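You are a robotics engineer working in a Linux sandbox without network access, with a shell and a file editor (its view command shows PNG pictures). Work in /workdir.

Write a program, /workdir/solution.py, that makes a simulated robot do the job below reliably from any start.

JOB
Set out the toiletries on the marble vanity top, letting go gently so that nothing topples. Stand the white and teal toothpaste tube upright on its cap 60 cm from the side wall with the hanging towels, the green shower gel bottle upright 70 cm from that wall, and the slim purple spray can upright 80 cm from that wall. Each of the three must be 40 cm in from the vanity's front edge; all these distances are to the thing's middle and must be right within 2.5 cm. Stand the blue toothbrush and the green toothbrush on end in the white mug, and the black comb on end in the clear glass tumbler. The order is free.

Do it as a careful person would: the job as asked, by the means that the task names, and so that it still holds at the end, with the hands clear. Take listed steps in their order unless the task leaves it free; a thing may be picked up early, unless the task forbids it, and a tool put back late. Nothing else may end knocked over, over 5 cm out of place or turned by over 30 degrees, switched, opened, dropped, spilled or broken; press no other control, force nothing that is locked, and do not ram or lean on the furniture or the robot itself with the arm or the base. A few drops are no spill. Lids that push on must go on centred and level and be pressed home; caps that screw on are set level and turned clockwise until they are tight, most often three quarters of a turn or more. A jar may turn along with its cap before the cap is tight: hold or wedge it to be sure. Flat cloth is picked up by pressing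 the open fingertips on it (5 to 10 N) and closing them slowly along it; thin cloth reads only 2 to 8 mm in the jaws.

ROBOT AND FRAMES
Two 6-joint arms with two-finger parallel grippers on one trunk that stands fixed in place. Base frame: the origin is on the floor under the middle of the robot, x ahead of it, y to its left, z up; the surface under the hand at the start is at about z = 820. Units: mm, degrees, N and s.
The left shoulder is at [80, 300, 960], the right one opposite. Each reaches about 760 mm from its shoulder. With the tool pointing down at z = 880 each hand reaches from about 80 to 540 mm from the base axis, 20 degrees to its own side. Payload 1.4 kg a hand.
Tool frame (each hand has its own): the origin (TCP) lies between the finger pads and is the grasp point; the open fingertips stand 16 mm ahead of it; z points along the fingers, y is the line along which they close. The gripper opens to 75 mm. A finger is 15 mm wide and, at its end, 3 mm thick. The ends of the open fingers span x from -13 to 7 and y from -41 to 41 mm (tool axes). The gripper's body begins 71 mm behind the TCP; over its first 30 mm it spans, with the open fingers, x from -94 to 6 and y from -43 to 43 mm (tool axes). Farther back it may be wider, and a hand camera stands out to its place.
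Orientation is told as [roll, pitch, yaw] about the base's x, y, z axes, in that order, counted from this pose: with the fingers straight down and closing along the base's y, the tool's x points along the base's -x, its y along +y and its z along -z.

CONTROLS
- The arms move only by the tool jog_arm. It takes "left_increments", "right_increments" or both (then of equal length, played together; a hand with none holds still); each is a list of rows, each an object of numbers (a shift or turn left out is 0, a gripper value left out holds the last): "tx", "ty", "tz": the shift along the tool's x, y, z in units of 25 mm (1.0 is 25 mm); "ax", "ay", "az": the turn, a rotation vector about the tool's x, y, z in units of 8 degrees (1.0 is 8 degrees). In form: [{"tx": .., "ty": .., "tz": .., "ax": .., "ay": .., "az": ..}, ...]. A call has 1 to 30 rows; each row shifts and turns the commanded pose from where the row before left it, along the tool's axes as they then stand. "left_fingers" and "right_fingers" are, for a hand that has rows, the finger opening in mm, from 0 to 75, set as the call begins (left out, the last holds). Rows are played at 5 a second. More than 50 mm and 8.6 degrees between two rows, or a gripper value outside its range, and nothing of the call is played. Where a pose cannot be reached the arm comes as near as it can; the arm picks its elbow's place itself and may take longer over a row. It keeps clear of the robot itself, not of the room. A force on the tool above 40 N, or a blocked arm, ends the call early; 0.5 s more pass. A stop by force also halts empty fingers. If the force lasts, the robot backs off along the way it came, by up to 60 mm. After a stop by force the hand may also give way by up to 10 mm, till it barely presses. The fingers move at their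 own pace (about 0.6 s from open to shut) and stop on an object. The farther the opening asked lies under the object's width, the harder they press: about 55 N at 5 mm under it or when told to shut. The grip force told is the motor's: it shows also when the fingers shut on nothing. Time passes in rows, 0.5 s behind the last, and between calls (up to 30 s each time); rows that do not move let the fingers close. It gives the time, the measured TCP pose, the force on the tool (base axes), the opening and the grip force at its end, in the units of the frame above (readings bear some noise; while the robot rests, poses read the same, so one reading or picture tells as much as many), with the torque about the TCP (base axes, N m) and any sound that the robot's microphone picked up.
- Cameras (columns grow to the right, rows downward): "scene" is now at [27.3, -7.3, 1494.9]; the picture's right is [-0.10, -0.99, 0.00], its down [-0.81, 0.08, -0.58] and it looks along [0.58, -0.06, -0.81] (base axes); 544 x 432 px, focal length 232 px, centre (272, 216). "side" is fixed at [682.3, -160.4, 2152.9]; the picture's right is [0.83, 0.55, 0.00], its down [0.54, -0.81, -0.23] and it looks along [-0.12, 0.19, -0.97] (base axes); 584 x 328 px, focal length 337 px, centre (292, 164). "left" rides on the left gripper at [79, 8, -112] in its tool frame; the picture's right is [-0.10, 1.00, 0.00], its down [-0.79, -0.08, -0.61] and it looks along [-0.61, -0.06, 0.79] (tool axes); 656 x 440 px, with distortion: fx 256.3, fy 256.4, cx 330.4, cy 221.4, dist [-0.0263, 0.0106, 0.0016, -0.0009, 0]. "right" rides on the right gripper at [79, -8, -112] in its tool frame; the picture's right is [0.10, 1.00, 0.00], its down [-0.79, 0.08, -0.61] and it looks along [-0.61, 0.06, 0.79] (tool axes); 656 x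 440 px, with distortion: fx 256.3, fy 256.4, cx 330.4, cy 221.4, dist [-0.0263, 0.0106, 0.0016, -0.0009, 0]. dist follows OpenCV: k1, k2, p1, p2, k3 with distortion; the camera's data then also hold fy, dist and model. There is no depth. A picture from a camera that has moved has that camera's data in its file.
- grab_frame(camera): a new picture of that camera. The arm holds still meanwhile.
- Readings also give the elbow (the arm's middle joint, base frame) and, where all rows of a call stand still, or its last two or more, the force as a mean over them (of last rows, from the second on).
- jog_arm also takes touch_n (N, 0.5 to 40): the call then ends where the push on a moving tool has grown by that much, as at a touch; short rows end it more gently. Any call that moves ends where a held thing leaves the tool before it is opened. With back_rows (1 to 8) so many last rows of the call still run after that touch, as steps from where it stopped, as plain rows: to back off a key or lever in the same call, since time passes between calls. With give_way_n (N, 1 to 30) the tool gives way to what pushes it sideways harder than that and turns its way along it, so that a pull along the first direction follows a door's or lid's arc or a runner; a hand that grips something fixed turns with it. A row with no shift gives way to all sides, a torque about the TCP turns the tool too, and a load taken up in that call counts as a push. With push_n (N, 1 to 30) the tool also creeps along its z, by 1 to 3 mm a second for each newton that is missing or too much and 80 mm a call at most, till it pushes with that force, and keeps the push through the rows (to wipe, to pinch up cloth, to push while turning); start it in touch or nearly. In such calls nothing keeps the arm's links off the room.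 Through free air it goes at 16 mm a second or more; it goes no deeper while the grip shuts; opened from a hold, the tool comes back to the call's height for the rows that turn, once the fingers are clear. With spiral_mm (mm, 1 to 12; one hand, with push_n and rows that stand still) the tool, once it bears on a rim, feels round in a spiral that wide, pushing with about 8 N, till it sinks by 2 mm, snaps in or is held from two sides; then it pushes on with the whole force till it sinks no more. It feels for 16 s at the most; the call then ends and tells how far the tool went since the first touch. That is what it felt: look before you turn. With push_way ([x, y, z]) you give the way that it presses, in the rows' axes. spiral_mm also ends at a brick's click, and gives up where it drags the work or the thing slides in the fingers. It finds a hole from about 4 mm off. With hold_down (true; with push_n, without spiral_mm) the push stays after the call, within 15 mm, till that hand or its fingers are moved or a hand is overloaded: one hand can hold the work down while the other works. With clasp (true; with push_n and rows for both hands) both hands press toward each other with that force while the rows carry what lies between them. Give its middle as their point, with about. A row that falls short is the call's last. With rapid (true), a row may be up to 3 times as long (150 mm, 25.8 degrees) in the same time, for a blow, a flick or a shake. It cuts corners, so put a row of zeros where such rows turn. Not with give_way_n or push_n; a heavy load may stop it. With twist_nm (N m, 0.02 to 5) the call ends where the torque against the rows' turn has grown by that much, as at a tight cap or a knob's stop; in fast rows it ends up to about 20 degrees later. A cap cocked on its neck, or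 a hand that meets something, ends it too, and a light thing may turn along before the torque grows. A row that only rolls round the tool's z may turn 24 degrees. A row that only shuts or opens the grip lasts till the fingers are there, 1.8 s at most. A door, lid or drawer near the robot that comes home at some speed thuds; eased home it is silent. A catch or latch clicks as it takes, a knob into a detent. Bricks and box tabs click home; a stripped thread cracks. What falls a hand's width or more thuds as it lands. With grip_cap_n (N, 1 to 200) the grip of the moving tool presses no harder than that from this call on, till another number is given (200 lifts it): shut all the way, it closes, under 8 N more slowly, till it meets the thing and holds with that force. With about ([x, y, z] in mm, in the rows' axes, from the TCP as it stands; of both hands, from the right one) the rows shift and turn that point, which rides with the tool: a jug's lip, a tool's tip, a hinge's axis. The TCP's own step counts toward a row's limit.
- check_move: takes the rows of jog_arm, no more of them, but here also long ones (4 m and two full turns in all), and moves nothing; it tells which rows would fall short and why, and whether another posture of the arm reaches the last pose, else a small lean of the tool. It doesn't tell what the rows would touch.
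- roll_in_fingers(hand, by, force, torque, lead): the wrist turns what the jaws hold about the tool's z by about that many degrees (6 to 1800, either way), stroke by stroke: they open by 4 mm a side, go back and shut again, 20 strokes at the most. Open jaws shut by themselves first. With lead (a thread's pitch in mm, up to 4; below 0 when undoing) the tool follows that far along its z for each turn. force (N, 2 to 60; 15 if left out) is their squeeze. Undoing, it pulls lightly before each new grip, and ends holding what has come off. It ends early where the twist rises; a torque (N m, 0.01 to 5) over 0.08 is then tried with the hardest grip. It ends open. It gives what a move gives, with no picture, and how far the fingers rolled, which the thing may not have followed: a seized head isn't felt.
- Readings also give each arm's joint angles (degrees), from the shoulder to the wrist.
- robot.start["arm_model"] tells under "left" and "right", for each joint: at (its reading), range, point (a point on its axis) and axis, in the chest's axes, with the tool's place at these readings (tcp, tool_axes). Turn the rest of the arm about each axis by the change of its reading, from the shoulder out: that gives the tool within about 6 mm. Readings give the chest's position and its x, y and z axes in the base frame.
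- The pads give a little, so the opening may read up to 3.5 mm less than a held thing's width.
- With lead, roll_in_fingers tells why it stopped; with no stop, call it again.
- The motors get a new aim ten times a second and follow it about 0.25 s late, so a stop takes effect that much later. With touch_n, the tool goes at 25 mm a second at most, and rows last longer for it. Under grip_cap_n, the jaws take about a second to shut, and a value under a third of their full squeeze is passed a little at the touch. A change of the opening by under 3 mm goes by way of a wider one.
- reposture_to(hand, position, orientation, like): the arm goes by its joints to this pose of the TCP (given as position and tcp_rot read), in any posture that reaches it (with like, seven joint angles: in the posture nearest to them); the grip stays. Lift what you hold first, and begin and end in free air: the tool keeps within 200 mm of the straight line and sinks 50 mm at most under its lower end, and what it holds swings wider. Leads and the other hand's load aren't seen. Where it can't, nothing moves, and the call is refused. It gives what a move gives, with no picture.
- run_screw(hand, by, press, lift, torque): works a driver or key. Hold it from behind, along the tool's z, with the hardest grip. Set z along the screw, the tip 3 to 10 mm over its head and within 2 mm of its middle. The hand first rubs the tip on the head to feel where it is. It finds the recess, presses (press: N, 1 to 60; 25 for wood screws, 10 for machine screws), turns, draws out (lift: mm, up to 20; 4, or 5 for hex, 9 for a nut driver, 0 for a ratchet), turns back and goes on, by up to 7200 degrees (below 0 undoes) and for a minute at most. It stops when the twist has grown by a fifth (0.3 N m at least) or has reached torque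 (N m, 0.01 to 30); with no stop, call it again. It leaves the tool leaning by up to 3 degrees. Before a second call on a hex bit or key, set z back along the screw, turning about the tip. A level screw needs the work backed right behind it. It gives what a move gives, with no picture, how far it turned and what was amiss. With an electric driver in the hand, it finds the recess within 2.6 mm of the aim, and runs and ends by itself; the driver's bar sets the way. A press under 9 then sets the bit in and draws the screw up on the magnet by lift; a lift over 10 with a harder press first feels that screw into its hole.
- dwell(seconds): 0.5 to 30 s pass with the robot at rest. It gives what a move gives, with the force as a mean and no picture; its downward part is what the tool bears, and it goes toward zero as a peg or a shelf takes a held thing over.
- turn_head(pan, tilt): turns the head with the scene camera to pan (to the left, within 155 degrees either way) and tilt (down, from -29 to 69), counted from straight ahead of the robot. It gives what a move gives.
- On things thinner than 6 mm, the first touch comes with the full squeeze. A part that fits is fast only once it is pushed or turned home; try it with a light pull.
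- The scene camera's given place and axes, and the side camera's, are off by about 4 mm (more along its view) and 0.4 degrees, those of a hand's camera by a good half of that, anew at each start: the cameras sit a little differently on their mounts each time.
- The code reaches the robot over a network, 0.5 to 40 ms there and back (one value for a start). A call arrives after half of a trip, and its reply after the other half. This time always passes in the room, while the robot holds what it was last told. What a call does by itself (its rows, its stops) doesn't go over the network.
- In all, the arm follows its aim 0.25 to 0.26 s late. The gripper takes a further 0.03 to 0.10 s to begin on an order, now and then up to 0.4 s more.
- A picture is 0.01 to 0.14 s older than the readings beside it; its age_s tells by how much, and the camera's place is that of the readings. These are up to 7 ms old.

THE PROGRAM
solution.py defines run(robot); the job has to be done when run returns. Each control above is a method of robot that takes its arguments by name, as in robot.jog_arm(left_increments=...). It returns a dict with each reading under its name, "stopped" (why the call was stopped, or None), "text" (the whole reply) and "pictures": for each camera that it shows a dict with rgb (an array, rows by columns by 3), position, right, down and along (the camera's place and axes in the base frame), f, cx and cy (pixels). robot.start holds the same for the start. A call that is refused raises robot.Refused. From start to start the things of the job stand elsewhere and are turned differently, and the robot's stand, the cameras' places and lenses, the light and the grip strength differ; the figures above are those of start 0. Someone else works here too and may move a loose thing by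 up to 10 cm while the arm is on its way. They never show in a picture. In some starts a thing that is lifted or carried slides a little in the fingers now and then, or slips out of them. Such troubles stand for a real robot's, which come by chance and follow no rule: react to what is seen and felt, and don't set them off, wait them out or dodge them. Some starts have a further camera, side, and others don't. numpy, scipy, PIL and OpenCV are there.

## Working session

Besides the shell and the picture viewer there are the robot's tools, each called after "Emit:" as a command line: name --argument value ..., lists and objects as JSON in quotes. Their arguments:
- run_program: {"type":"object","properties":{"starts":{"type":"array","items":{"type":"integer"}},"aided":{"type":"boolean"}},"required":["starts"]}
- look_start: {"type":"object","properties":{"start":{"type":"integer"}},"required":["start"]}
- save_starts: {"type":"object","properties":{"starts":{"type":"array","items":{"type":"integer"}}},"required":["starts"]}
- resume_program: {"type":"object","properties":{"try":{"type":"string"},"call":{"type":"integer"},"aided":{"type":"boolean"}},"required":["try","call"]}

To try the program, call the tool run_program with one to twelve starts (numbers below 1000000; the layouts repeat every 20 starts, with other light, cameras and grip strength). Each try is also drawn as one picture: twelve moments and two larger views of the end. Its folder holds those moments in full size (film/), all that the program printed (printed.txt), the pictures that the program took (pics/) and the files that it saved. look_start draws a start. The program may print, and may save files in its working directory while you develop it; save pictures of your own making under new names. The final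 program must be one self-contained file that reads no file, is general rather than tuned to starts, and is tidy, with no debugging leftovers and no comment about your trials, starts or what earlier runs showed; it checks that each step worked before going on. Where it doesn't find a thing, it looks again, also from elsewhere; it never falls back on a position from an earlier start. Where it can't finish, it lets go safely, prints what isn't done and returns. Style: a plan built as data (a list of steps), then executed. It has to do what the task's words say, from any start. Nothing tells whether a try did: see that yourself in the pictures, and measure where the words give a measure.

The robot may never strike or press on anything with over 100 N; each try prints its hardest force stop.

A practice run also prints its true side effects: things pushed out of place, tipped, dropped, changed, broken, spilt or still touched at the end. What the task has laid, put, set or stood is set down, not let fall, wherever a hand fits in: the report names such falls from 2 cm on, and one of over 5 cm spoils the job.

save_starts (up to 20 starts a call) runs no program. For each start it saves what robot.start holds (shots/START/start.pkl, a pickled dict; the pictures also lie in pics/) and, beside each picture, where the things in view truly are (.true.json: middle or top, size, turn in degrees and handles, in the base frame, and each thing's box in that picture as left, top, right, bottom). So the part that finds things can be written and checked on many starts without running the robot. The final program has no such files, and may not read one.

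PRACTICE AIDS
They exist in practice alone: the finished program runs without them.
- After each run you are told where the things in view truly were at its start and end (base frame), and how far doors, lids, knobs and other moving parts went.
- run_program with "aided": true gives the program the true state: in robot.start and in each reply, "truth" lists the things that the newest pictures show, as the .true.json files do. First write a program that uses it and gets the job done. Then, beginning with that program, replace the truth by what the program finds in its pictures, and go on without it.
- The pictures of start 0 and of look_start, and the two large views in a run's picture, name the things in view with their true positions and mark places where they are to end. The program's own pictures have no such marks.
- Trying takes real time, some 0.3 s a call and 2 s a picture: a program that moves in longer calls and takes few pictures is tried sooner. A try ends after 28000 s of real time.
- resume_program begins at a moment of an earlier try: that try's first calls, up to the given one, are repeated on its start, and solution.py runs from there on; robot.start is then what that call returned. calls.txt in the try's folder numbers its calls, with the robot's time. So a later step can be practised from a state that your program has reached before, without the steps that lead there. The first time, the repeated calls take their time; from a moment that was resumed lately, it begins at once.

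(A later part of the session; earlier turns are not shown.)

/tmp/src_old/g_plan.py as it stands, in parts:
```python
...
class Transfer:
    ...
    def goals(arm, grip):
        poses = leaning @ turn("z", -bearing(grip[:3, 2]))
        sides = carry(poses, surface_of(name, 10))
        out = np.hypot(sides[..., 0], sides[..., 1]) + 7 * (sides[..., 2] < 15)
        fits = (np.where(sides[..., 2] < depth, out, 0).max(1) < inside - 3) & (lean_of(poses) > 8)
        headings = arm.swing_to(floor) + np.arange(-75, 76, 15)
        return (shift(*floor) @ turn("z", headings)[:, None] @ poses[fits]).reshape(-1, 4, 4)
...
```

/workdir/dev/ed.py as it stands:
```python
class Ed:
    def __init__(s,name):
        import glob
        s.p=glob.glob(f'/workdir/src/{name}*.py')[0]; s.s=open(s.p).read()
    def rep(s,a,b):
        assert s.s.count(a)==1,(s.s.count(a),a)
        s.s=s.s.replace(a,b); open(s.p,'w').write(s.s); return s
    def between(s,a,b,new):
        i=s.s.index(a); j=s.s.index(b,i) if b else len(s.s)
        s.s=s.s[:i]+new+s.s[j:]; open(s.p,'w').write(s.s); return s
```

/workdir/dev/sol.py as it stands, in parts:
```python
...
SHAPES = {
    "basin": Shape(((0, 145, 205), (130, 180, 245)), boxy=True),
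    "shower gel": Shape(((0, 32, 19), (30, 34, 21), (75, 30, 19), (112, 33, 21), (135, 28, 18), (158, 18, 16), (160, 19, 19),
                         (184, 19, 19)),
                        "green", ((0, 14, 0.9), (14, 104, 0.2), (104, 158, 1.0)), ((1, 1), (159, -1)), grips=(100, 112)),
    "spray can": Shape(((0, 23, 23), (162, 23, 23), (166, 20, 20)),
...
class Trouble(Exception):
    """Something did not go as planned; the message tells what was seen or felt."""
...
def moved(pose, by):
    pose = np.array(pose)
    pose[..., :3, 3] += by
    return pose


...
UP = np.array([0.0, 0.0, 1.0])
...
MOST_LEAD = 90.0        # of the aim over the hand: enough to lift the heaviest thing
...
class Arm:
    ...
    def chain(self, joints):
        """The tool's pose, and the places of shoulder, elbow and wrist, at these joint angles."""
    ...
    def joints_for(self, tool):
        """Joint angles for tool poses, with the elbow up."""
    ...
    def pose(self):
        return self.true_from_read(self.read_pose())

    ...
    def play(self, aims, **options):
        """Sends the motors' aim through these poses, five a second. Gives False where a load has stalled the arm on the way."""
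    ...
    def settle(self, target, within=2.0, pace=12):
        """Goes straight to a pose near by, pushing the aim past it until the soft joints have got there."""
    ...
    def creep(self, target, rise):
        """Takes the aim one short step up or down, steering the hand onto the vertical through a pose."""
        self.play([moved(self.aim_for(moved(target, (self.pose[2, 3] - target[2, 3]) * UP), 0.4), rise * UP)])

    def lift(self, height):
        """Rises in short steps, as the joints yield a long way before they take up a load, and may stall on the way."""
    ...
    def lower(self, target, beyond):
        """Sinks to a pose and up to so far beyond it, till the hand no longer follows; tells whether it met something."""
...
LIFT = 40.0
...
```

Emit:
resume_program --try "023_start223" --call 121

```text
start 223: the program ran to its end; ended at 191 s after 12 calls; force stops 0; side effects: shower gel is still touched; picture: runs/026_start223/film.png
truly, at the start (base frame, mm): shower gel bottle middle [689.0, 267.0, 908.0], turned 0.0 degrees; vanity top top [830.0, 530.0, 820.0], turned -90.0 degrees; hair spray can middle [545.0, 73.0, 897.0], turned 14.0 degrees; toothpaste tube middle [585.0, 198.0, 902.0], turned -159.0 degrees; toothbrush middle [470.0, 55.0, 828.0], turned -90.0 degrees; mug middle [523.0, -188.0, 867.0], turned -137.0 degrees; toothbrush middle [400.0, 55.0, 828.0], turned -90.0 degrees; comb middle [373.0, -144.0, 822.0], turned -81.0 degrees; tumbler middle [526.0, -333.0, 866.0], turned 64.0 degrees; middle vanity drawer middle [467.0, 310.0, 733.0], slid to 0.0 (shut 0.0, open 300.0); right vanity drawer middle [466.0, -228.0, 732.0], slid to 0.0 (shut 0.0, open 300.0); lid middle [545.0, 73.0, 964.0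], turned 14.0 degrees; shower gel bottle flip lid middle [689.0, 267.0, 1000.0], turned to -0.0 degrees (shut 0.0, open 150.0); nail brush middle [650.0, 485.0, 837.0], turned -90.0 degrees; door lever middle [75.0, -569.0, 972.0], turned to -0.0 degrees (shut 0.0, open 35.0)
truly, at the end (base frame, mm): shower gel bottle middle [681.0, 265.0, 998.0], turned 0.0 degrees; vanity top top [830.0, 530.0, 820.0], turned -90.0 degrees; hair spray can middle [545.0, 73.0, 897.0], turned 14.0 degrees; toothpaste tube middle [754.0, 393.0, 902.0], turned -171.0 degrees; toothbrush middle [470.0, 55.0, 828.0], turned -90.0 degrees; mug middle [523.0, -188.0, 867.0], turned -137.0 degrees; toothbrush middle [400.0, 55.0, 828.0], turned -90.0 degrees; comb middle [373.0, -144.0, 822.0], turned -81.0 degrees; tumbler middle [526.0, -333.0, 866.0], turned 64.0 degrees; shower gel bottle flip lid middle [681.0, 264.0, 1090.0], turned to -0.0 degrees (shut 0.0, open 150.0); lid middle [545.0, 73.0, 964.0], turned 14.0 degrees; nail brush middle [650.0, 485.0, 837.0], turned -90.0 degrees; door lever middle [75.0, -569.0, 972.0], turned to -0.0 degrees (shut 0.0, open 35.0); middle vanity drawer middle [467.0, 310.0, 733.0], slid to 0.0 (shut 0.0, open 300.0); right vanity drawer middle [466.0, -228.0, 732.0], slid to 0.0 (shut 0.0, open 300.0)
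truly, parts that move: middle vanity drawer slides from 0 (shut) to 300 (open) mm: 0 at the start, 0 to 0 on the way, 0 at the end; right vanity drawer slides from 0 (shut) to 300 (open) mm: 0 at the start, 0 to 0 on the way, 0 at the end; shower gel bottle flip lid turns from 0 (shut) to 150 (open) degrees: -0 at the start, -0 to -0 on the way, -0 at the end; door lever turns from 0 (shut) to 35 (open) degrees: -0 at the start, -0 to -0 on the way, -0 at the end
shoulder [679.9 265.3 967.5] pitch -84.4 [ 37.3 103.2 -48.6] lead [-0.3 -0.5 -0.2] lag [-1.7  2.9 -8.2] 
shoulder [679.7 265.3 968.2] pitch -84.4 [ 37.2 103.2 -48.5] lead [-1.3 -0.6 -0.2] lag [ -1.5   2.9 -19. ] 
shoulder [678.5 265.1 969. ] pitch -84.3 [ 36.7 103.3 -47.8] lead [-2.  -0.7 -0.9] lag [ -2.1   2.6 -29.8] 
shoulder [676.5 265.5 972.5] pitch -84.0 [ 35.7 103.3 -46. ] lead [-2.  -0.8 -2.6] lag [ -3.2   2.9 -37.8] 
shoulder [675.2 265.6 981.9] pitch -84.3 [ 34.5 103.6 -45.8] lead [-1.9 -1.  -2.9] lag [ -3.4   3.  -40. ] 
shoulder [674.6 265.7 991.2] pitch -84.6 [ 33.6 103.6 -45.8] lead [-2.1 -1.  -2.9] lag [ -2.7   3.  -42.2] 
shoulder [ 674.1  265.7 1003. ] pitch -84.8 [ 32.4 103.6 -45.7] lead [-2.1 -0.9 -3. ] lag [ -1.7   2.9 -41.8] 
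shoulder [ 672.1  265.7 1015.1] pitch -84.7 [ 31.1 103.8 -45.5] lead [-1.8 -1.1 -3.2] lag [ -2.    2.7 -41.2] 
up [ 673.   264.7 1068.7] pitch -84.8 [ 26.1  97.6 -34.1] lead [-1.8 -2.3 -2.4] lag [ -1.1   1.7 -47.6] 
all [ 671.1  265.4 1054.2] pitch -84.2 [ 26.4  97.5 -31. ] lead [0. 0. 0.] lag [0. 0. 0.] stopped in row 1 (le
all [ 671.2  265.4 1055.5] pitch -84.2 [ 26.4  97.4 -31.2] lead [-0.3 -0.5 -0.5] lag [-1.2  0.1 -8.9] 
all [ 672.1  264.3 1059.2] pitch -84.5 [ 26.3  97.4 -31.9] lead [-0.6 -0.9 -0.5] lag [ -1.4  -0.9 -15.4]
```

```bash
cd /workdir/dev; python - <<'E'
from ed import Ed
e=Ed('b_')
e.between('''    def lift(self''','''    def lower(self''','''    def lift(self, height, heavy):
        """Rises in short steps, as the joints yield a long way before they take up a load, and may stall on the way.

        A heavy thing is raised by the shoulder alone, so that the friction of the other joints helps to bear it.
        """
        start = self.pose
        for _ in range(int((height + 3 * MOST_LEAD) / 11)):
            if heavy:
                self.play([self.chain(self.joints_for(self.aim) - (0, 1.1, 0, 0, 0, 0))[0]])
            else:
                self.creep(start, 11)
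            if self.pose[2, 3] > start[2, 3] + height - 6:
                return
        raise Trouble(f"the {self.side} hand does not rise")

''')
e=Ed('h_')
e.rep("arm.lift(LIFT)","arm.lift(LIFT, heavy=SHAPES[name].stands)")
e.rep("arm.lift(goals.height_to_clear + (goal @ self.grip)[2, 3] - arm.pose[2, 3])","arm.lift(goals.height_to_clear + (goal @ self.grip)[2, 3] - arm.pose[2, 3], heavy=SHAPES[name].stands)")
e.rep('''        arm.settle(above, within=2.5)
''','''        sagging = np.clip(above[2, 3] - arm.pose[2, 3], 0, LIFT / 3)        # to rise from rest may stall a loaded arm
        arm.settle(moved(above, -sagging * UP), within=2.5)
''')
E
sed -n '/MOVE green/,$p' ../runs/023_start247/log.txt | sed 's/  */ /g' | grep -v "last\[" | cut -c1-120; grep -E "^#(45[3-9]|46[0-5]) " ../runs/023_start247/jogs.txt | sed 's/ q [^ ]*//;s/ rows//;s/ aimq.*//' | cut -c1-140
```

```text
 356 #283 MOVE green toothbrush left 21/15 349,181,836 73/90 -> 530,120,937 -23/8 mug
 372 #291 near[21] green v2 err -3,1,-3 h-2,1,1 q82 s1.1 d2
 387 #306 lower True miss 1,0,-3 0,0,0 lag 2,-1,17 F -4,2,10
 390 #308 grasp 9.5 z833
 401 #319 grip[24] green v2 err -2,-2,1 h-6,0,6 was -3,-2,-1 h-6,-1,1
 401 #319 near[25] mug v2 err -4,-4,0 y-112 q84 s1.0 d5
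 411 #326 grip[26] green v2 err -7,-1,-16 h-13,2,-15 was -2,1,0 h-8,3,0
 411 #326 near[27] mug v2 err 2,6,0 y-112 q46 s0.8 d10
 419 #334 grip[28] green v2 err -7,-1,-17 h-14,2,-17 was -7,0,-16 h-14,3,-15
 419 #334 near[29] mug v2 err 2,4,0 y-112 q54 s0.9 d9
 443 #364 lower True miss 2,-1,-17 0,-2,0 lag 2,-2,15 F -1,-1,5
 455 #374 cup[30] green v2 err -4,-8,1 h-7,-6,-2 q39 s0.5
 455 #374 MOVE blue toothbrush left 19/31 420,223,836 0/82 -> 370,200,836 0/82 None
 471 #381 near[31] blue v2 err 1,-3,-3 h1,-3,1 q78 s1.2 d5
 484 #394 lower True miss 1,0,-1 0,0,0 lag 3,-1,23 F 1,2,12
 486 #396 grasp 13.5 z834
 496 #408 grip[34] blue v2 err -1,-6,-4 h0,-7,1 was -3,-3,-3 h-2,-3,1
 509 #423 lower True miss 2,-1,-1 1,0,0 lag 4,-2,22 F -2,1,15
 520 #433 near[35] blue v2 err 2,-6,-3 h1,-6,1 q76 s1.2 d2
 520 #433 MOVE blue toothbrush left 19/10 373,156,836 88/82 -> 528,107,940 -38/16 mug
 535 #441 near[36] blue v2 err -3,-2,-3 h-4,-2,1 q98 s1.0 d5
 549 #456 lower True miss 1,0,-3 0,0,0 lag 2,-1,16 F -4,2,8
 552 #458 grasp 9.2 z833
 556 #463 PRINT Trouble with the blue toothbrush: the fingers stand at 0 mm and do not hold the blue toothbrush.
 574 #479 cup[39] comb v5 err -1,-1,0 a65 q49 s2.8
 574 #479 cup[40] green v5 err 1,-2,-1 h-1,-1,-3 q44 s1.6
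 574 #479 room 1,0,-2
 574 #479 all[41] gre 168,114,-79 h185,142,-50
 574 #479 cup[42] green v5 err 1,-2,-1 h-1,-1,-3 q44 s1.6
 574 #479 MOVE blue toothbrush left 21/10 378,157,836 -118/90 -> 530,125,937 -53/8 mug
 592 #486 near[43] blue v2 err -3,1,-3 h-2,1,1 q88 s1.2 d3
 603 #496 lower True miss 0,0,-3 0,0,0 lag 1,-1,15 F 2,-2,8
 606 #498 grasp 9.6 z833
 617 #509 grip[46] blue v2 err -3,-1,0 h-5,0,4 was -5,0,-3 h-6,1,1
 617 #509 near[47] mug v2 err -2,-3,0 y-112 q81 s1.0 d3
 617 #509 cup[48] green v2 err -5,-8,1 h-9,-7,-2 q49 s0.4
 630 #519 grip[49] blue v2 err -2,-2,0 h-5,1,0 was -2,-1,-1 h-6,2,-1
 630 #519 near[50] mug v2 err 4,5,0 y-112 q60 s0.9 d9
 646 #538 lower True miss 4,-1,32 0,-2,1 lag 8,-3,32 F 0,0,4
 661 #554 ** moved mug [536.0, 100.0, 867.0] [535.0, 106.0, 867.0]
 663 #557 grip[51] blue v2 err -3,-1,1 h-6,0,5 was -2,-2,-1 h-5,-1,3
 663 #557 near[52] mug v2 err -3,-4,0 y-115 q72 s1.0 d4
 663 #557 cup[53] green v2 err -4,-7,2 h-10,-7,-1 q47 s0.4
 675 #564 grip[54] blue v2 err -2,-2,-1 h-6,0,0 was -3,-1,-1 h-8,2,-1
 675 #564 near[55] mug v2 err 3,3,0 y-115 q54 s0.9 d8
 697 #591 lower True miss 1,-2,14 1,-1,0 lag 4,-4,30 F -4,1,6
 708 #598 ** moved mug [535.0, 106.0, 867.0] [536.0, 110.0, 867.0]
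 710 #601 cup[56] green v2 err -5,-13,6 h-13,-16,2 q45 s0.7
 710 #601 cup[57] blue v2 err 2,-6,-3 h0,-9,-1 q72 s1.1
 725 #615 cup[58] comb v5 err 1,3,1 a64 q38 s2.8
 725 #615 cup[59] green v5 err 1,-3,4 h-5,-2,0 q53 s1.3
 725 #615 cup[60] blue v5 err 7,1,-2 h5,1,-1 q62 s2.8
 725 #615 room 1,0,-2
 725 #615 all[61] gre 180,130,-83 h208,170,-50 | blu NONE
 725 #615 cup[62] green v5 err 1,-3,4 h-5,-3,0 q54 s1.2
 725 #615 cup[63] blue v5 err 7,1,-2 h5,1,-1 q62 s2.8
 725 #615 PRINT All six things are in their places.
 725 #615 END real 1211 s {'turn_head': '39,50,0,0', 'dwell': '91,118,0,0', 'grab_frame': '91,145,0,91', 'jog_arm': '394
#453 l 1 read 372,167,840 rot 0,11,-89 F -1,1,3 gap 32.4 lag 0,-1,5
#454 l 1 read 373,167,840 rot 0,11,-89 F -1,0,4 gap 32.4 lag 0,-1,9
#455 l 1 read 373,167,840 rot 0,11,-89 F -5,4,6 gap 32.4 lag 1,-1,13
#456 l 1 read 373,167,839 rot 0,11,-89 F -4,2,8 gap 32.4 lag 2,-1,16
#457 l 2 read 373,167,840 rot 0,11,-89 F -2,0,5 gap 32.6 lag 0,0,9
#458 l 7 read 373,167,840 rot 0,11,-89 F 0,-2,4 gap 9.2 lag -1,0,9
#459 l 1 read 372,168,840 rot -1,11,-89 F -4,2,0 gap 9.2 lag -2,0,-1
#460 l 1 read 369,169,846 rot -1,12,-90 F -1,0,-2 gap 9.2 lag -4,2,-6
#461 l 1 read 372,167,859 rot 0,11,-89 F 3,-1,-2 gap 9.2 lag -3,1,-4
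#462 l 1 read 371,167,868 rot -1,11,-90 F 2,-1,-3 gap 9.2 lag -4,1,-6
#463 l 1 read 372,167,880 rot -1,11,-89 F -4,2,-2 gap 0.0 lag -3,1,-5
#464 l 2 read 373,167,882 rot 0,11,-89 F 1,-2,-1 gap 31.9 lag -2,0,-3
#465 l 7 read 374,161,929 rot 0,11,-89 F 1,1,-2 gap 31.9 lag -2,2,-5
```

```bash
cd /workdir; ls; ls dev src; wc -l src/*.py
```

```text
dev
pics
runs
shots
solution.py
solution_v1.py.bak
src
src_bak_010
src_bak_020
start0
dev:
aided.py
armlib.py
build.py
calib0.py
calib1.py
e1.py
ed.py
edges0.py
exp1.py
hull.py
kin0.py
lib.py
liftexp.py
listall.py
log.py
manh.py
mock.py
mont.py
par.sh
res.py
sol.py
surveyonly.py
t_armerr.py
t_calib.py
t_comb.py
t_cup.py
t_cup2.py
t_cup3.py
t_cup4.py
t_dir.py
t_dir2.py
t_dir3.py
t_dir4.py
t_find.py
t_fits.py
t_lie.py
t_line.py
t_low.py
t_map.py
t_mem.py
t_moves.py
t_near.py
t_plan.py
t_room.py
t_seek.py
t_tmp.py
truthlib.py

src:
a_head.py
b_arm.py
c_view.py
d_calib.py
e_world.py
f_fit.py
f_z_eyes.py
g_plan.py
h_work.py
  215 src/a_head.py
  263 src/b_arm.py
  146 src/c_view.py
   86 src/d_calib.py
  170 src/e_world.py
  369 src/f_fit.py
   31 src/f_z_eyes.py
  226 src/g_plan.py
  382 src/h_work.py
 1888 total
```

```bash
cd /workdir; cat src/a_head.py src/b_arm.py
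```

```text
"""Sets out the toiletries on the vanity top.

The robot first measures the vanity and the errors of its own arms and head from the room's
straight edges. It then finds the things by fitting simple shapes to its pictures, orders the
steps of the job so that each can be reached, and does them one by one, looking again before
every grasp and after every release. Lengths are in mm, angles in degrees, and poses are 4 x 4
matrices in the base frame.
"""
import heapq
import itertools
from collections import Counter
from contextlib import suppress
from copy import copy
from dataclasses import dataclass, field, replace
from functools import cache

import cv2
import numpy as np
from scipy.optimize import least_squares
from scipy.spatial.transform import Rotation


# ---------------------------------------------------------------- the job

@dataclass(frozen=True)
class Step:
    """Stand a thing at a measured spot, or on end in a cup."""
    thing: str
    from_wall: float = None
    from_edge: float = None
    cup: str = None


JOB = [
    Step("toothpaste tube", from_wall=600, from_edge=400),
    Step("spray can", from_wall=800, from_edge=400),
    Step("shower gel", from_wall=700, from_edge=400),
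    Step("comb", cup="tumbler"),
    Step("green toothbrush", cup="mug"),
    Step("blue toothbrush", cup="mug"),
]
TOP = 820.0             # height of the vanity top
TOLERANCE = 25.0        # what the job allows at a measured spot


@dataclass(frozen=True)
class Shape:
    """A thing's looks, in its own frame: z runs from its foot to its head, x across its width."""
    profile: tuple          # (height, half width, half depth) from foot to head
    colour: str = None
    paint: tuple = ()       # (from height, to height, share of the surface there that has the colour)
    borders: tuple = ()     # (height, 1 if the colour begins there or -1 if it ends)
    rings: tuple = ()       # (height, radius) of circles that show all round
    bristles: float = None  # the height from which it is speckled with bristles
    grips: tuple = ()       # heights at which it may be held
    force: float = 45.0     # grip force in N
    floor: float = 0.0      # of a cup: the height of its inner floor
    stands: bool = True
    either_end: bool = False
    boxy: bool = False

    @property
    def height(self):
        return self.profile[-1][0]

    @property
    def half(self):
        return np.max(self.profile, axis=0)[1:]

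    @property
    def flat(self):
        return bool(self.half[0] > 1.1 * self.half[1])

    def section(self, height):
        """Half width and half depth at a height."""
        z, a, b = np.transpose(self.profile)
        return np.interp(height, z, a), np.interp(height, z, b)


def toothbrush(colour):
    return Shape(((0, 4, 3), (8, 6, 4.5), (35, 7.5, 5), (90, 5.5, 4.5), (130, 3, 2.5), (155, 3.5, 2.5),
                  (165, 6, 5), (186, 6, 5), (190, 3, 3)),
                 colour, ((24, 92, 1.0),), ((24, 1), (92, -1)), bristles=164, grips=(112,), stands=False)


SHAPES = {
    "basin": Shape(((0, 145, 205), (130, 180, 245)), boxy=True),
    "shower gel": Shape(((0, 32, 19), (30, 34, 21), (75, 30, 19), (112, 33, 21), (135, 28, 18), (158, 18, 16), (160, 19, 19),
                         (184, 19, 19)),
                        "green", ((0, 14, 0.9), (14, 104, 0.2), (104, 158, 1.0)), ((1, 1), (159, -1)), grips=(100, 112)),
    "spray can": Shape(((0, 23, 23), (162, 23, 23), (166, 20, 20)),
                       "purple", ((5, 17, 0.9), (17, 125, 0.2), (125, 166, 1.0)), ((5, 1), (166, -1)), grips=(90, 102, 112)),
    "toothpaste tube": Shape(((0, 16, 16), (22, 17, 17), (26, 18, 18), (60, 21, 16), (110, 25, 8), (140, 27, 3), (165, 28, 1)),
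                             "teal", ((23, 38, 1.0), (38, 75, 0.15)), ((23, 1),), grips=(85, 100, 112), force=25),
    "mug": Shape(((0, 37, 37), (5, 39, 39), (95, 39, 39)), rings=((95, 39), (95, 35)), floor=6),
    "handle": Shape(((0, 33, 33), (10, 33, 33)), rings=((0, 33), (0, 25), (10, 33), (10, 25))),
    "tumbler": Shape(((0, 33, 33), (92, 39, 39)), rings=((92, 38), (0, 33), (12, 30)), floor=12),
    "nail brush": Shape(((0, 47, 18), (34, 47, 18)), "tan", ((0, 18, 0.3), (18, 34, 1.0)), boxy=True),
    "comb": Shape(((0, 20, 2), (175, 20, 2)), "black", ((0, 175, 0.8),), ((0, 1), (175, -1)), grips=(115,),
                  stands=False, either_end=True, boxy=True),
    "green toothbrush": toothbrush("green"),
    "blue toothbrush": toothbrush("blue"),
}
THINGS = [name for name in SHAPES if name != "handle"]
HUES = {"tan": 30, "green": 118, "teal": 183, "blue": 220, "purple": 266}


class Trouble(Exception):
    """Something did not go as planned; the message tells what was seen or felt."""


# ---------------------------------------------------------------- poses

def shift(x=0.0, y=0.0, z=0.0):
    x, y, z = np.broadcast_arrays(x, y, z)
    pose = np.tile(np.eye(4), x.shape + (1, 1))
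    pose[..., :3, 3] = np.stack([x, y, z], -1)
    return pose


def turn(axis, degrees):
    angle = np.radians(degrees)
    i, j = {"x": (1, 2), "y": (2, 0), "z": (0, 1)}[axis]
    pose = np.tile(np.eye(4), np.shape(angle) + (1, 1))
    pose[..., i, i] = pose[..., j, j] = np.cos(angle)
    pose[..., j, i] = np.sin(angle)
    pose[..., i, j] = -np.sin(angle)
    return pose


def twist(vector):
    """The pose that turns by a rotation vector given in degrees."""
    pose = np.tile(np.eye(4), np.shape(vector)[:-1] + (1, 1))
    pose[..., :3, :3] = Rotation.from_rotvec(vector, degrees=True).as_matrix()
    return pose


def turn_between(a, b):
    """The rotation vector from pose a to pose b, in a's axes."""
    return Rotation.from_matrix(np.swapaxes(a[..., :3, :3], -1, -2) @ b[..., :3, :3]).as_rotvec(degrees=True)


def place_of(pose):
    return pose[..., :3, 3]


def moved(pose, by):
    pose = np.array(pose)
    pose[..., :3, 3] += by
    return pose


def carry(pose, points):
    """Points given in a pose's frame, in the base frame."""
    return points @ np.swapaxes(pose[..., :3, :3], -1, -2) + pose[..., None, :3, 3]


def distance(a, b):
    return np.linalg.norm(place_of(a) - place_of(b), axis=-1)


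def blend(a, b, shares):
    """Poses at the given shares of the straight way from a to b."""
    shares = np.asarray(shares, float)[:, None]
    return moved(a @ twist(shares * turn_between(a, b)), shares * (place_of(b) - place_of(a)))


def bearing(vector):
    return np.degrees(np.arctan2(vector[..., 1], vector[..., 0]))


def wrapped(degrees, period=360.0):
    return (degrees + period / 2) % period - period / 2


def grid(*axes):
    """All combinations of the axes' values, one flat array for each axis."""
    return [values.ravel().astype(float) for values in np.meshgrid(*axes, indexing="ij")]


inverse = np.linalg.inv
DOWN = np.diag([-1.0, 1.0, -1.0, 1.0])
UP = np.array([0.0, 0.0, 1.0])


def pointing(yaw, pitch):
    """The tool's axes with the fingers toward yaw, dipped by pitch, and closing level."""
    return turn("z", yaw) @ turn("y", np.subtract(pitch, 90.0)) @ DOWN


def leaning_along(way):
    """The least turn that brings the z axis along a way."""
    axis = np.cross(UP, way)
    sine = np.linalg.norm(axis, axis=-1, keepdims=True) + 1e-9
    return twist(np.degrees(np.arctan2(sine, way[..., 2:])) * axis / sine)


def lean_of(pose):
    """Degrees between a thing's long axis and the vertical."""
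    return np.degrees(np.arccos(np.clip(pose[..., 2, 2], -1, 1)))


def stands(pose):
    return lean_of(pose) < 50


def handle_of(mug):
    """The pose of the ring that a mug's handle is half of."""
    return mug @ shift(43, 5, 50) @ turn("x", 90)


def middle_of(name, pose):
    return place_of(pose) + pose[..., :3, 2] * SHAPES[name].height / 2


# ---------------------------------------------------------------- the arms

UPPER_ARM, FOREARM, WRIST, ELBOW_BEND = 264.0, 252.24, 74.0, 13.76
TCP_FROM_WRIST = np.array([44.0, 0.0, 166.3])
JOINT_RANGE = np.array([[-140, 140], [-86, 116], [24, 173], [-86, 86], [-86, 86], [-115, 115]])
SAG = 0.08              # degrees that a joint yields to each N m of the arm's weight
MOST_LEAD = 90.0        # of the aim over the hand: enough to lift the heaviest thing
MOST_LAG = 18.0         # of an empty hand behind its aim
MOST_PRESS = 28.0       # of the aim under the hand: more than the joints' friction asks for
FINGERTIP = 16.0
FULLY_OPEN = 75.0


def block(xs, ys, zs):
    return np.stack(grid(xs, ys, zs), -1)


def filled(corners, spacing=14.0):
    """Points spread over the convex body with these corners."""
    shares = np.linspace(0, 1, 7)[:, None, None, None]
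    points = (corners[:, None] * shares + corners[None] * (1 - shares)).reshape(-1, 3)
    first = np.unique(np.round(points / spacing), axis=0, return_index=True)[1]
    return np.vstack([corners, points[first]])


FINGER = np.vstack([block((-7, 4), (0, 3), (FINGERTIP,)), block((-93, 8), (0, 34), (-54, -70))])
PALM = block((-94, 8), (-48, 48), (-58, -105))
LENS = block((74, 103), (-22, 22), (-110, -138))
FINGER_POINTS = filled(FINGER, 22)
HAND_POINTS = np.vstack([filled(PALM, 40), filled(LENS, 30), block((10, 30, 50), (-8, 8), (-126,))])


def span_at(bend):
    """From shoulder to wrist, at an angle of the elbow."""
    return (UPPER_ARM + FOREARM) * np.cos(np.radians(np.maximum(bend - ELBOW_BEND, 0)) / 2)


def both_fingers(points, opening):
    one = points + (0, opening / 2, 0)
    return one, one * (1, -1, 1)


def eased(start, end, pace):
    """The poses of a straight move, one for each row, that begins and ends gently."""
    count = int(max(distance(start, end) / pace, np.linalg.norm(turn_between(start, end)) / min(pace / 3, 7.5)))
    count += 3 if count else 1
    speed = np.minimum(np.minimum(np.arange(1, count + 1), np.arange(count, 0, -1)), 3)
    return blend(start, end, np.cumsum(speed) / speed.sum())


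def in_steps(start, end):
    """The poses of a straight move, as few as the limits of a row allow."""
    count = int(max(distance(start, end) / 48, np.linalg.norm(turn_between(start, end)) / 8.3)) + 1
    return blend(start, end, np.arange(1, count + 1) / count)


class Arm:
    """One arm. Its methods take and give true poses: the readings, less the joints' errors."""

    def __init__(self, robot, side):
        self.robot, self.side = robot, side
        self.sign = 1 if side == "left" else -1
        self.base = np.array([60.0, 300.0 * self.sign, 960.0])
        self.offsets, self.sag, self.drift = np.zeros(6), SAG, np.zeros(3)
        self.mount_error = np.eye(4)
        self.reading, self.loaded = robot.start, False
        self.aim = self.read_pose()
        self.mount = inverse(self.aim) @ camera_pose(robot.start["pictures"][side])
        self.rest = shift(235, 345 * self.sign, 1070) @ pointing(12 * self.sign, 58)

    def chain(self, joints):
        """The tool's pose, and the places of shoulder, elbow and wrist, at these joint angles."""
        q = np.moveaxis(joints, -1, 0)
        shoulder = shift(*self.base) @ turn("z", q[0]) @ shift(20)
        elbow = shoulder @ turn("y", q[1]) @ shift(z=UPPER_ARM)
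        wrist = elbow @ turn("y", q[2] - ELBOW_BEND) @ shift(z=FOREARM)
        tool = (wrist @ turn("y", q[3] + ELBOW_BEND - 90) @ shift(WRIST) @ pointing(q[4], 0) @ turn("z", q[5])
                @ shift(*TCP_FROM_WRIST))
        return tool, np.stack([place_of(shoulder), place_of(elbow), place_of(wrist)], -2)

    def joints_for(self, tool):
        """Joint angles for tool poses, with the elbow up."""
        hub = place_of(tool) - tool[..., :3, :3] @ TCP_FROM_WRIST - self.base
        swing = bearing(hub)
        local = turn("z", -swing) @ tool
        pitch = np.arctan2(-local[..., 2, 2], local[..., 0, 2])
        yaw = np.degrees(np.arcsin(np.clip(local[..., 1, 2], -1, 1)))
        out = np.hypot(hub[..., 0], hub[..., 1]) - 20 - WRIST * np.cos(pitch)
        up = hub[..., 2] + WRIST * np.sin(pitch)
        span = np.hypot(out, up) + 1e-6
        at_elbow = np.arccos(np.clip((UPPER_ARM**2 + FOREARM**2 - span**2) / (2 * UPPER_ARM * FOREARM), -1, 1))
        at_shoulder = np.arccos(np.clip((UPPER_ARM**2 + span**2 - FOREARM**2) / (2 * UPPER_ARM * span), -1, 1))
        lift = 90 - np.degrees(np.arctan2(up, out) + at_shoulder)
        bend = 180 - np.degrees(at_elbow) + ELBOW_BEND
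        unrolled = np.swapaxes(turn("y", np.degrees(pitch)) @ pointing(yaw, 0), -1, -2) @ local
        return np.stack([swing, lift, bend, wrapped(np.degrees(pitch) + 90 - lift - bend), yaw,
                         bearing(unrolled[..., 0])], -1)

    def joint_errors(self, joints):
        """True less read joint angles: fixed offsets, and sag under the arm's own weight."""
        q = np.radians(np.moveaxis(joints, -1, 0))
        at_wrist = np.sin(q[1] + q[2] + q[3]) * (0.7 + 0.8 * np.cos(q[4]))
        at_elbow = at_wrist + 3.7 * np.sin(q[1] + q[2] - np.radians(ELBOW_BEND))
        at_shoulder = at_elbow + 6.7 * np.sin(q[1])
        none = np.zeros_like(at_wrist)
        return self.offsets + self.sag * np.stack([none, at_shoulder, at_elbow, none, none, none], -1)

    def set_errors(self, offsets, sag):
        """The offsets turn the hand; in the middle of its reach they leave the fingertips where they are read."""
        middle = shift(400, self.base[1], 885) @ DOWN
        self.offsets, self.sag = offsets, sag
        self.drift = place_of(middle) - place_of(self.chain(self.joints_for(middle) + offsets)[0])

    def true_from_read(self, tool):
        joints = self.joints_for(tool)
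        return moved(self.chain(joints + self.joint_errors(joints))[0], self.drift)

    def read_from_true(self, tool):
        joints = self.joints_for(moved(tool, -self.drift))
        return self.chain(joints - self.joint_errors(joints))[0]

    def leeway(self, tool):
        """Degrees left to the nearest end of a joint's range, or mm to the arm's full stretch; below 0 if out of reach."""
        joints = self.joints_for(moved(tool, -self.drift))
        read = joints - self.joint_errors(joints)
        spare = np.minimum(read - JOINT_RANGE[:, 0], JOINT_RANGE[:, 1] - read)
        spare[..., 2] = np.minimum(JOINT_RANGE[2, 1] - read[..., 2], span_at(JOINT_RANGE[2, 0] + 3) - span_at(read[..., 2]))
        return np.where(joints[..., 2] > ELBOW_BEND + 1, spare.min(-1), -10)

    def sees(self, tool, point):
        """Whether the hand's camera takes in a point, with the tool at a pose."""
        right, down, along = np.moveaxis(carry(inverse(tool @ self.mount), point[None])[..., 0, :], -1, 0)
        return (np.abs(right) < 1.15 * along) & (np.abs(down) < 0.8 * along)

    def swing_to(self, point):
        return bearing(point - self.base)

    def read_pose(self):
        roll, pitch, yaw = self.reading[self.side + "_tcp_rot"]
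        place = self.reading[self.side + "_position"]
        return shift(*place) @ turn("z", yaw) @ turn("y", pitch) @ turn("x", roll) @ DOWN

    @property
    def pose(self):
        return self.true_from_read(self.read_pose())

    @property
    def opening(self):
        return self.reading[self.side + "_finger_gap"]

    def within_reach(self, aims):
        """The aims, with those that lie past a joint's range drawn back to its end."""
        joints = self.joints_for(aims)
        drawn_in = joints + np.outer(np.maximum(JOINT_RANGE[2, 0] - joints[:, 2], 0), (0, -0.49, 1, -0.51, 0, 0))
        allowed = np.clip(drawn_in, *JOINT_RANGE.T)
        return np.where((allowed != joints).any(-1)[:, None, None], self.chain(allowed)[0], aims)

    def play(self, aims, **options):
        """Sends the motors' aim through these poses, five a second. Gives False where a load has stalled the arm on the way."""
        aims = self.within_reach(np.array(aims))
        aims = np.concatenate([in_steps(a, b) for a, b in zip([self.aim, *aims], aims)])
        for first in range(0, len(aims), 30):
            part = aims[first:first + 30]
            before = np.concatenate([[self.aim], part[:-1]])
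            steps = np.hstack([place_of(inverse(before) @ part) / 25, turn_between(before, part) / 8])
            rows = [dict(zip(("tx", "ty", "tz", "ax", "ay", "az"), map(float, step))) for step in steps]
            try:
                self.reading = self.robot.jog_arm(**{self.side + "_increments": rows}, **options)
            except self.robot.Refused as refusal:
                raise Trouble(f"the {self.side} arm refused to move: {refusal}") from refusal
            self.aim = part[-1]
            halt = self.reading["stopped"] or next((text for key, text in self.reading.items() if "out of reach" in key), None)
            if halt:
                self.aim = self.read_pose()
                if self.loaded and "blocked" in halt:
                    return False
                raise Trouble(f"the {self.side} arm halted: {halt}")
        return True

    def follow(self, path):
        """Moves along straight ways through the poses. Under load the aim keeps its lead on the sagging joints."""
        start = self.read_pose() if self.loaded else self.aim
        lead = self.joints_for(self.aim) - self.joints_for(start)
        poses, here = [], self.true_from_read(start)
        for there in path:
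            poses.extend(eased(here, there, 24 if self.loaded else 36))
            here = there
        arrived = self.play(self.chain(self.joints_for(self.read_from_true(np.array(poses))) + lead)[0])
        if not self.loaded and distance(self.aim, self.read_pose()) > MOST_LAG:    # after a halt the aim is not known for sure
            self.aim = self.read_pose()
        return arrived

    def aim_for(self, target, gain=1.0):
        """The aim, moved on by what the hand still lacks to be at a pose."""
        wanted, read = self.read_from_true(target), self.read_pose()
        return moved(self.aim @ twist(gain * turn_between(read, wanted)), gain * (place_of(wanted) - place_of(read)))

    def settle(self, target, within=2.0, pace=12):
        """Goes straight to a pose near by, pushing the aim past it until the soft joints have got there."""
        for attempt in range(5):
            if distance(self.pose, target) < within and np.linalg.norm(turn_between(self.pose, target)) < within / 2:
                return
            aim = self.aim_for(target)
            if attempt and distance(aim, self.read_pose()) > MOST_LEAD:
                break
            self.play(eased(self.aim, aim, pace))
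        if distance(self.pose, target) > within + 10:
            raise Trouble(f"the {self.side} hand stays {distance(self.pose, target):.0f} mm short of its aim")

    def creep(self, target, rise):
        """Takes the aim one short step up or down, steering the hand onto the vertical through a pose."""
        self.play([moved(self.aim_for(moved(target, (self.pose[2, 3] - target[2, 3]) * UP), 0.4), rise * UP)])

    def lift(self, height, heavy):
        """Rises in short steps, as the joints yield a long way before they take up a load, and may stall on the way.

        A heavy thing is raised by the shoulder alone, so that the friction of the other joints helps to bear it.
        """
        start = self.pose
        for _ in range(int((height + 3 * MOST_LEAD) / 11)):
            if heavy:
                self.play([self.chain(self.joints_for(self.aim) - (0, 1.1, 0, 0, 0, 0))[0]])
            else:
                self.creep(start, 11)
            if self.pose[2, 3] > start[2, 3] + height - 6:
                return
        raise Trouble(f"the {self.side} hand does not rise")

    def lower(self, target, beyond):
        """Sinks to a pose and up to so far beyond it, till the hand no longer follows; tells whether it met something."""
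        heights = [self.pose[2, 3]]
        while heights[-1] > target[2, 3] - beyond:
            above = heights[-1] - target[2, 3]
            self.creep(target, -7 if above > 25 else -4)
            heights.append(self.pose[2, 3])
            patience = 8 if heights[0] - heights[-1] < 3 else 5 if above > -2 else 3    # joints stick for a while
            stuck = len(heights) > patience and heights[-1 - patience] - heights[-1] < 2.2
            if stuck or self.read_pose()[2, 3] - self.aim[2, 3] > MOST_PRESS:
                return True
        return False

    def relax(self, press=0.0):
        """Takes the aim back to where the hand is, or to so many mm below, so that it leans on nothing."""
        self.play(blend(self.aim, moved(self.read_pose(), -press * UP), (0.5, 1)))

    def set_fingers(self, opening, force=200, rows=2):
        self.loaded = False
        self.play([self.aim] * rows, grip_cap_n=force, **{self.side + "_fingers": float(min(opening, FULLY_OPEN))})

    def grasp(self, force, sinking=0.0):
        """Shuts the fingers; slanted fingers stay on the top only if the hand sinks meanwhile."""
        aims = blend(self.aim, moved(self.aim, -sinking * UP), np.minimum(np.arange(1, 8) / 2, 1))
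        self.play(aims, grip_cap_n=force, **{self.side + "_fingers": 0.0})
        self.loaded = True

    def links(self, tool):
        """The arm with its tool at a pose, as capsules: (one end, other end, radius)."""
        shoulder, elbow, wrist = self.chain(self.joints_for(tool))[1]
        hub, palm, tip, lens = carry(tool, np.array([-TCP_FROM_WRIST, (-44, 0, -65), (0, 0, 0), (88, 0, -124)]))
        return [(shoulder, elbow, 55), (elbow, wrist, 45), (wrist, hub, 60), (hub, palm, 40), (palm, palm, 85),
                (palm, tip, 50), (hub, lens, 25)]
```

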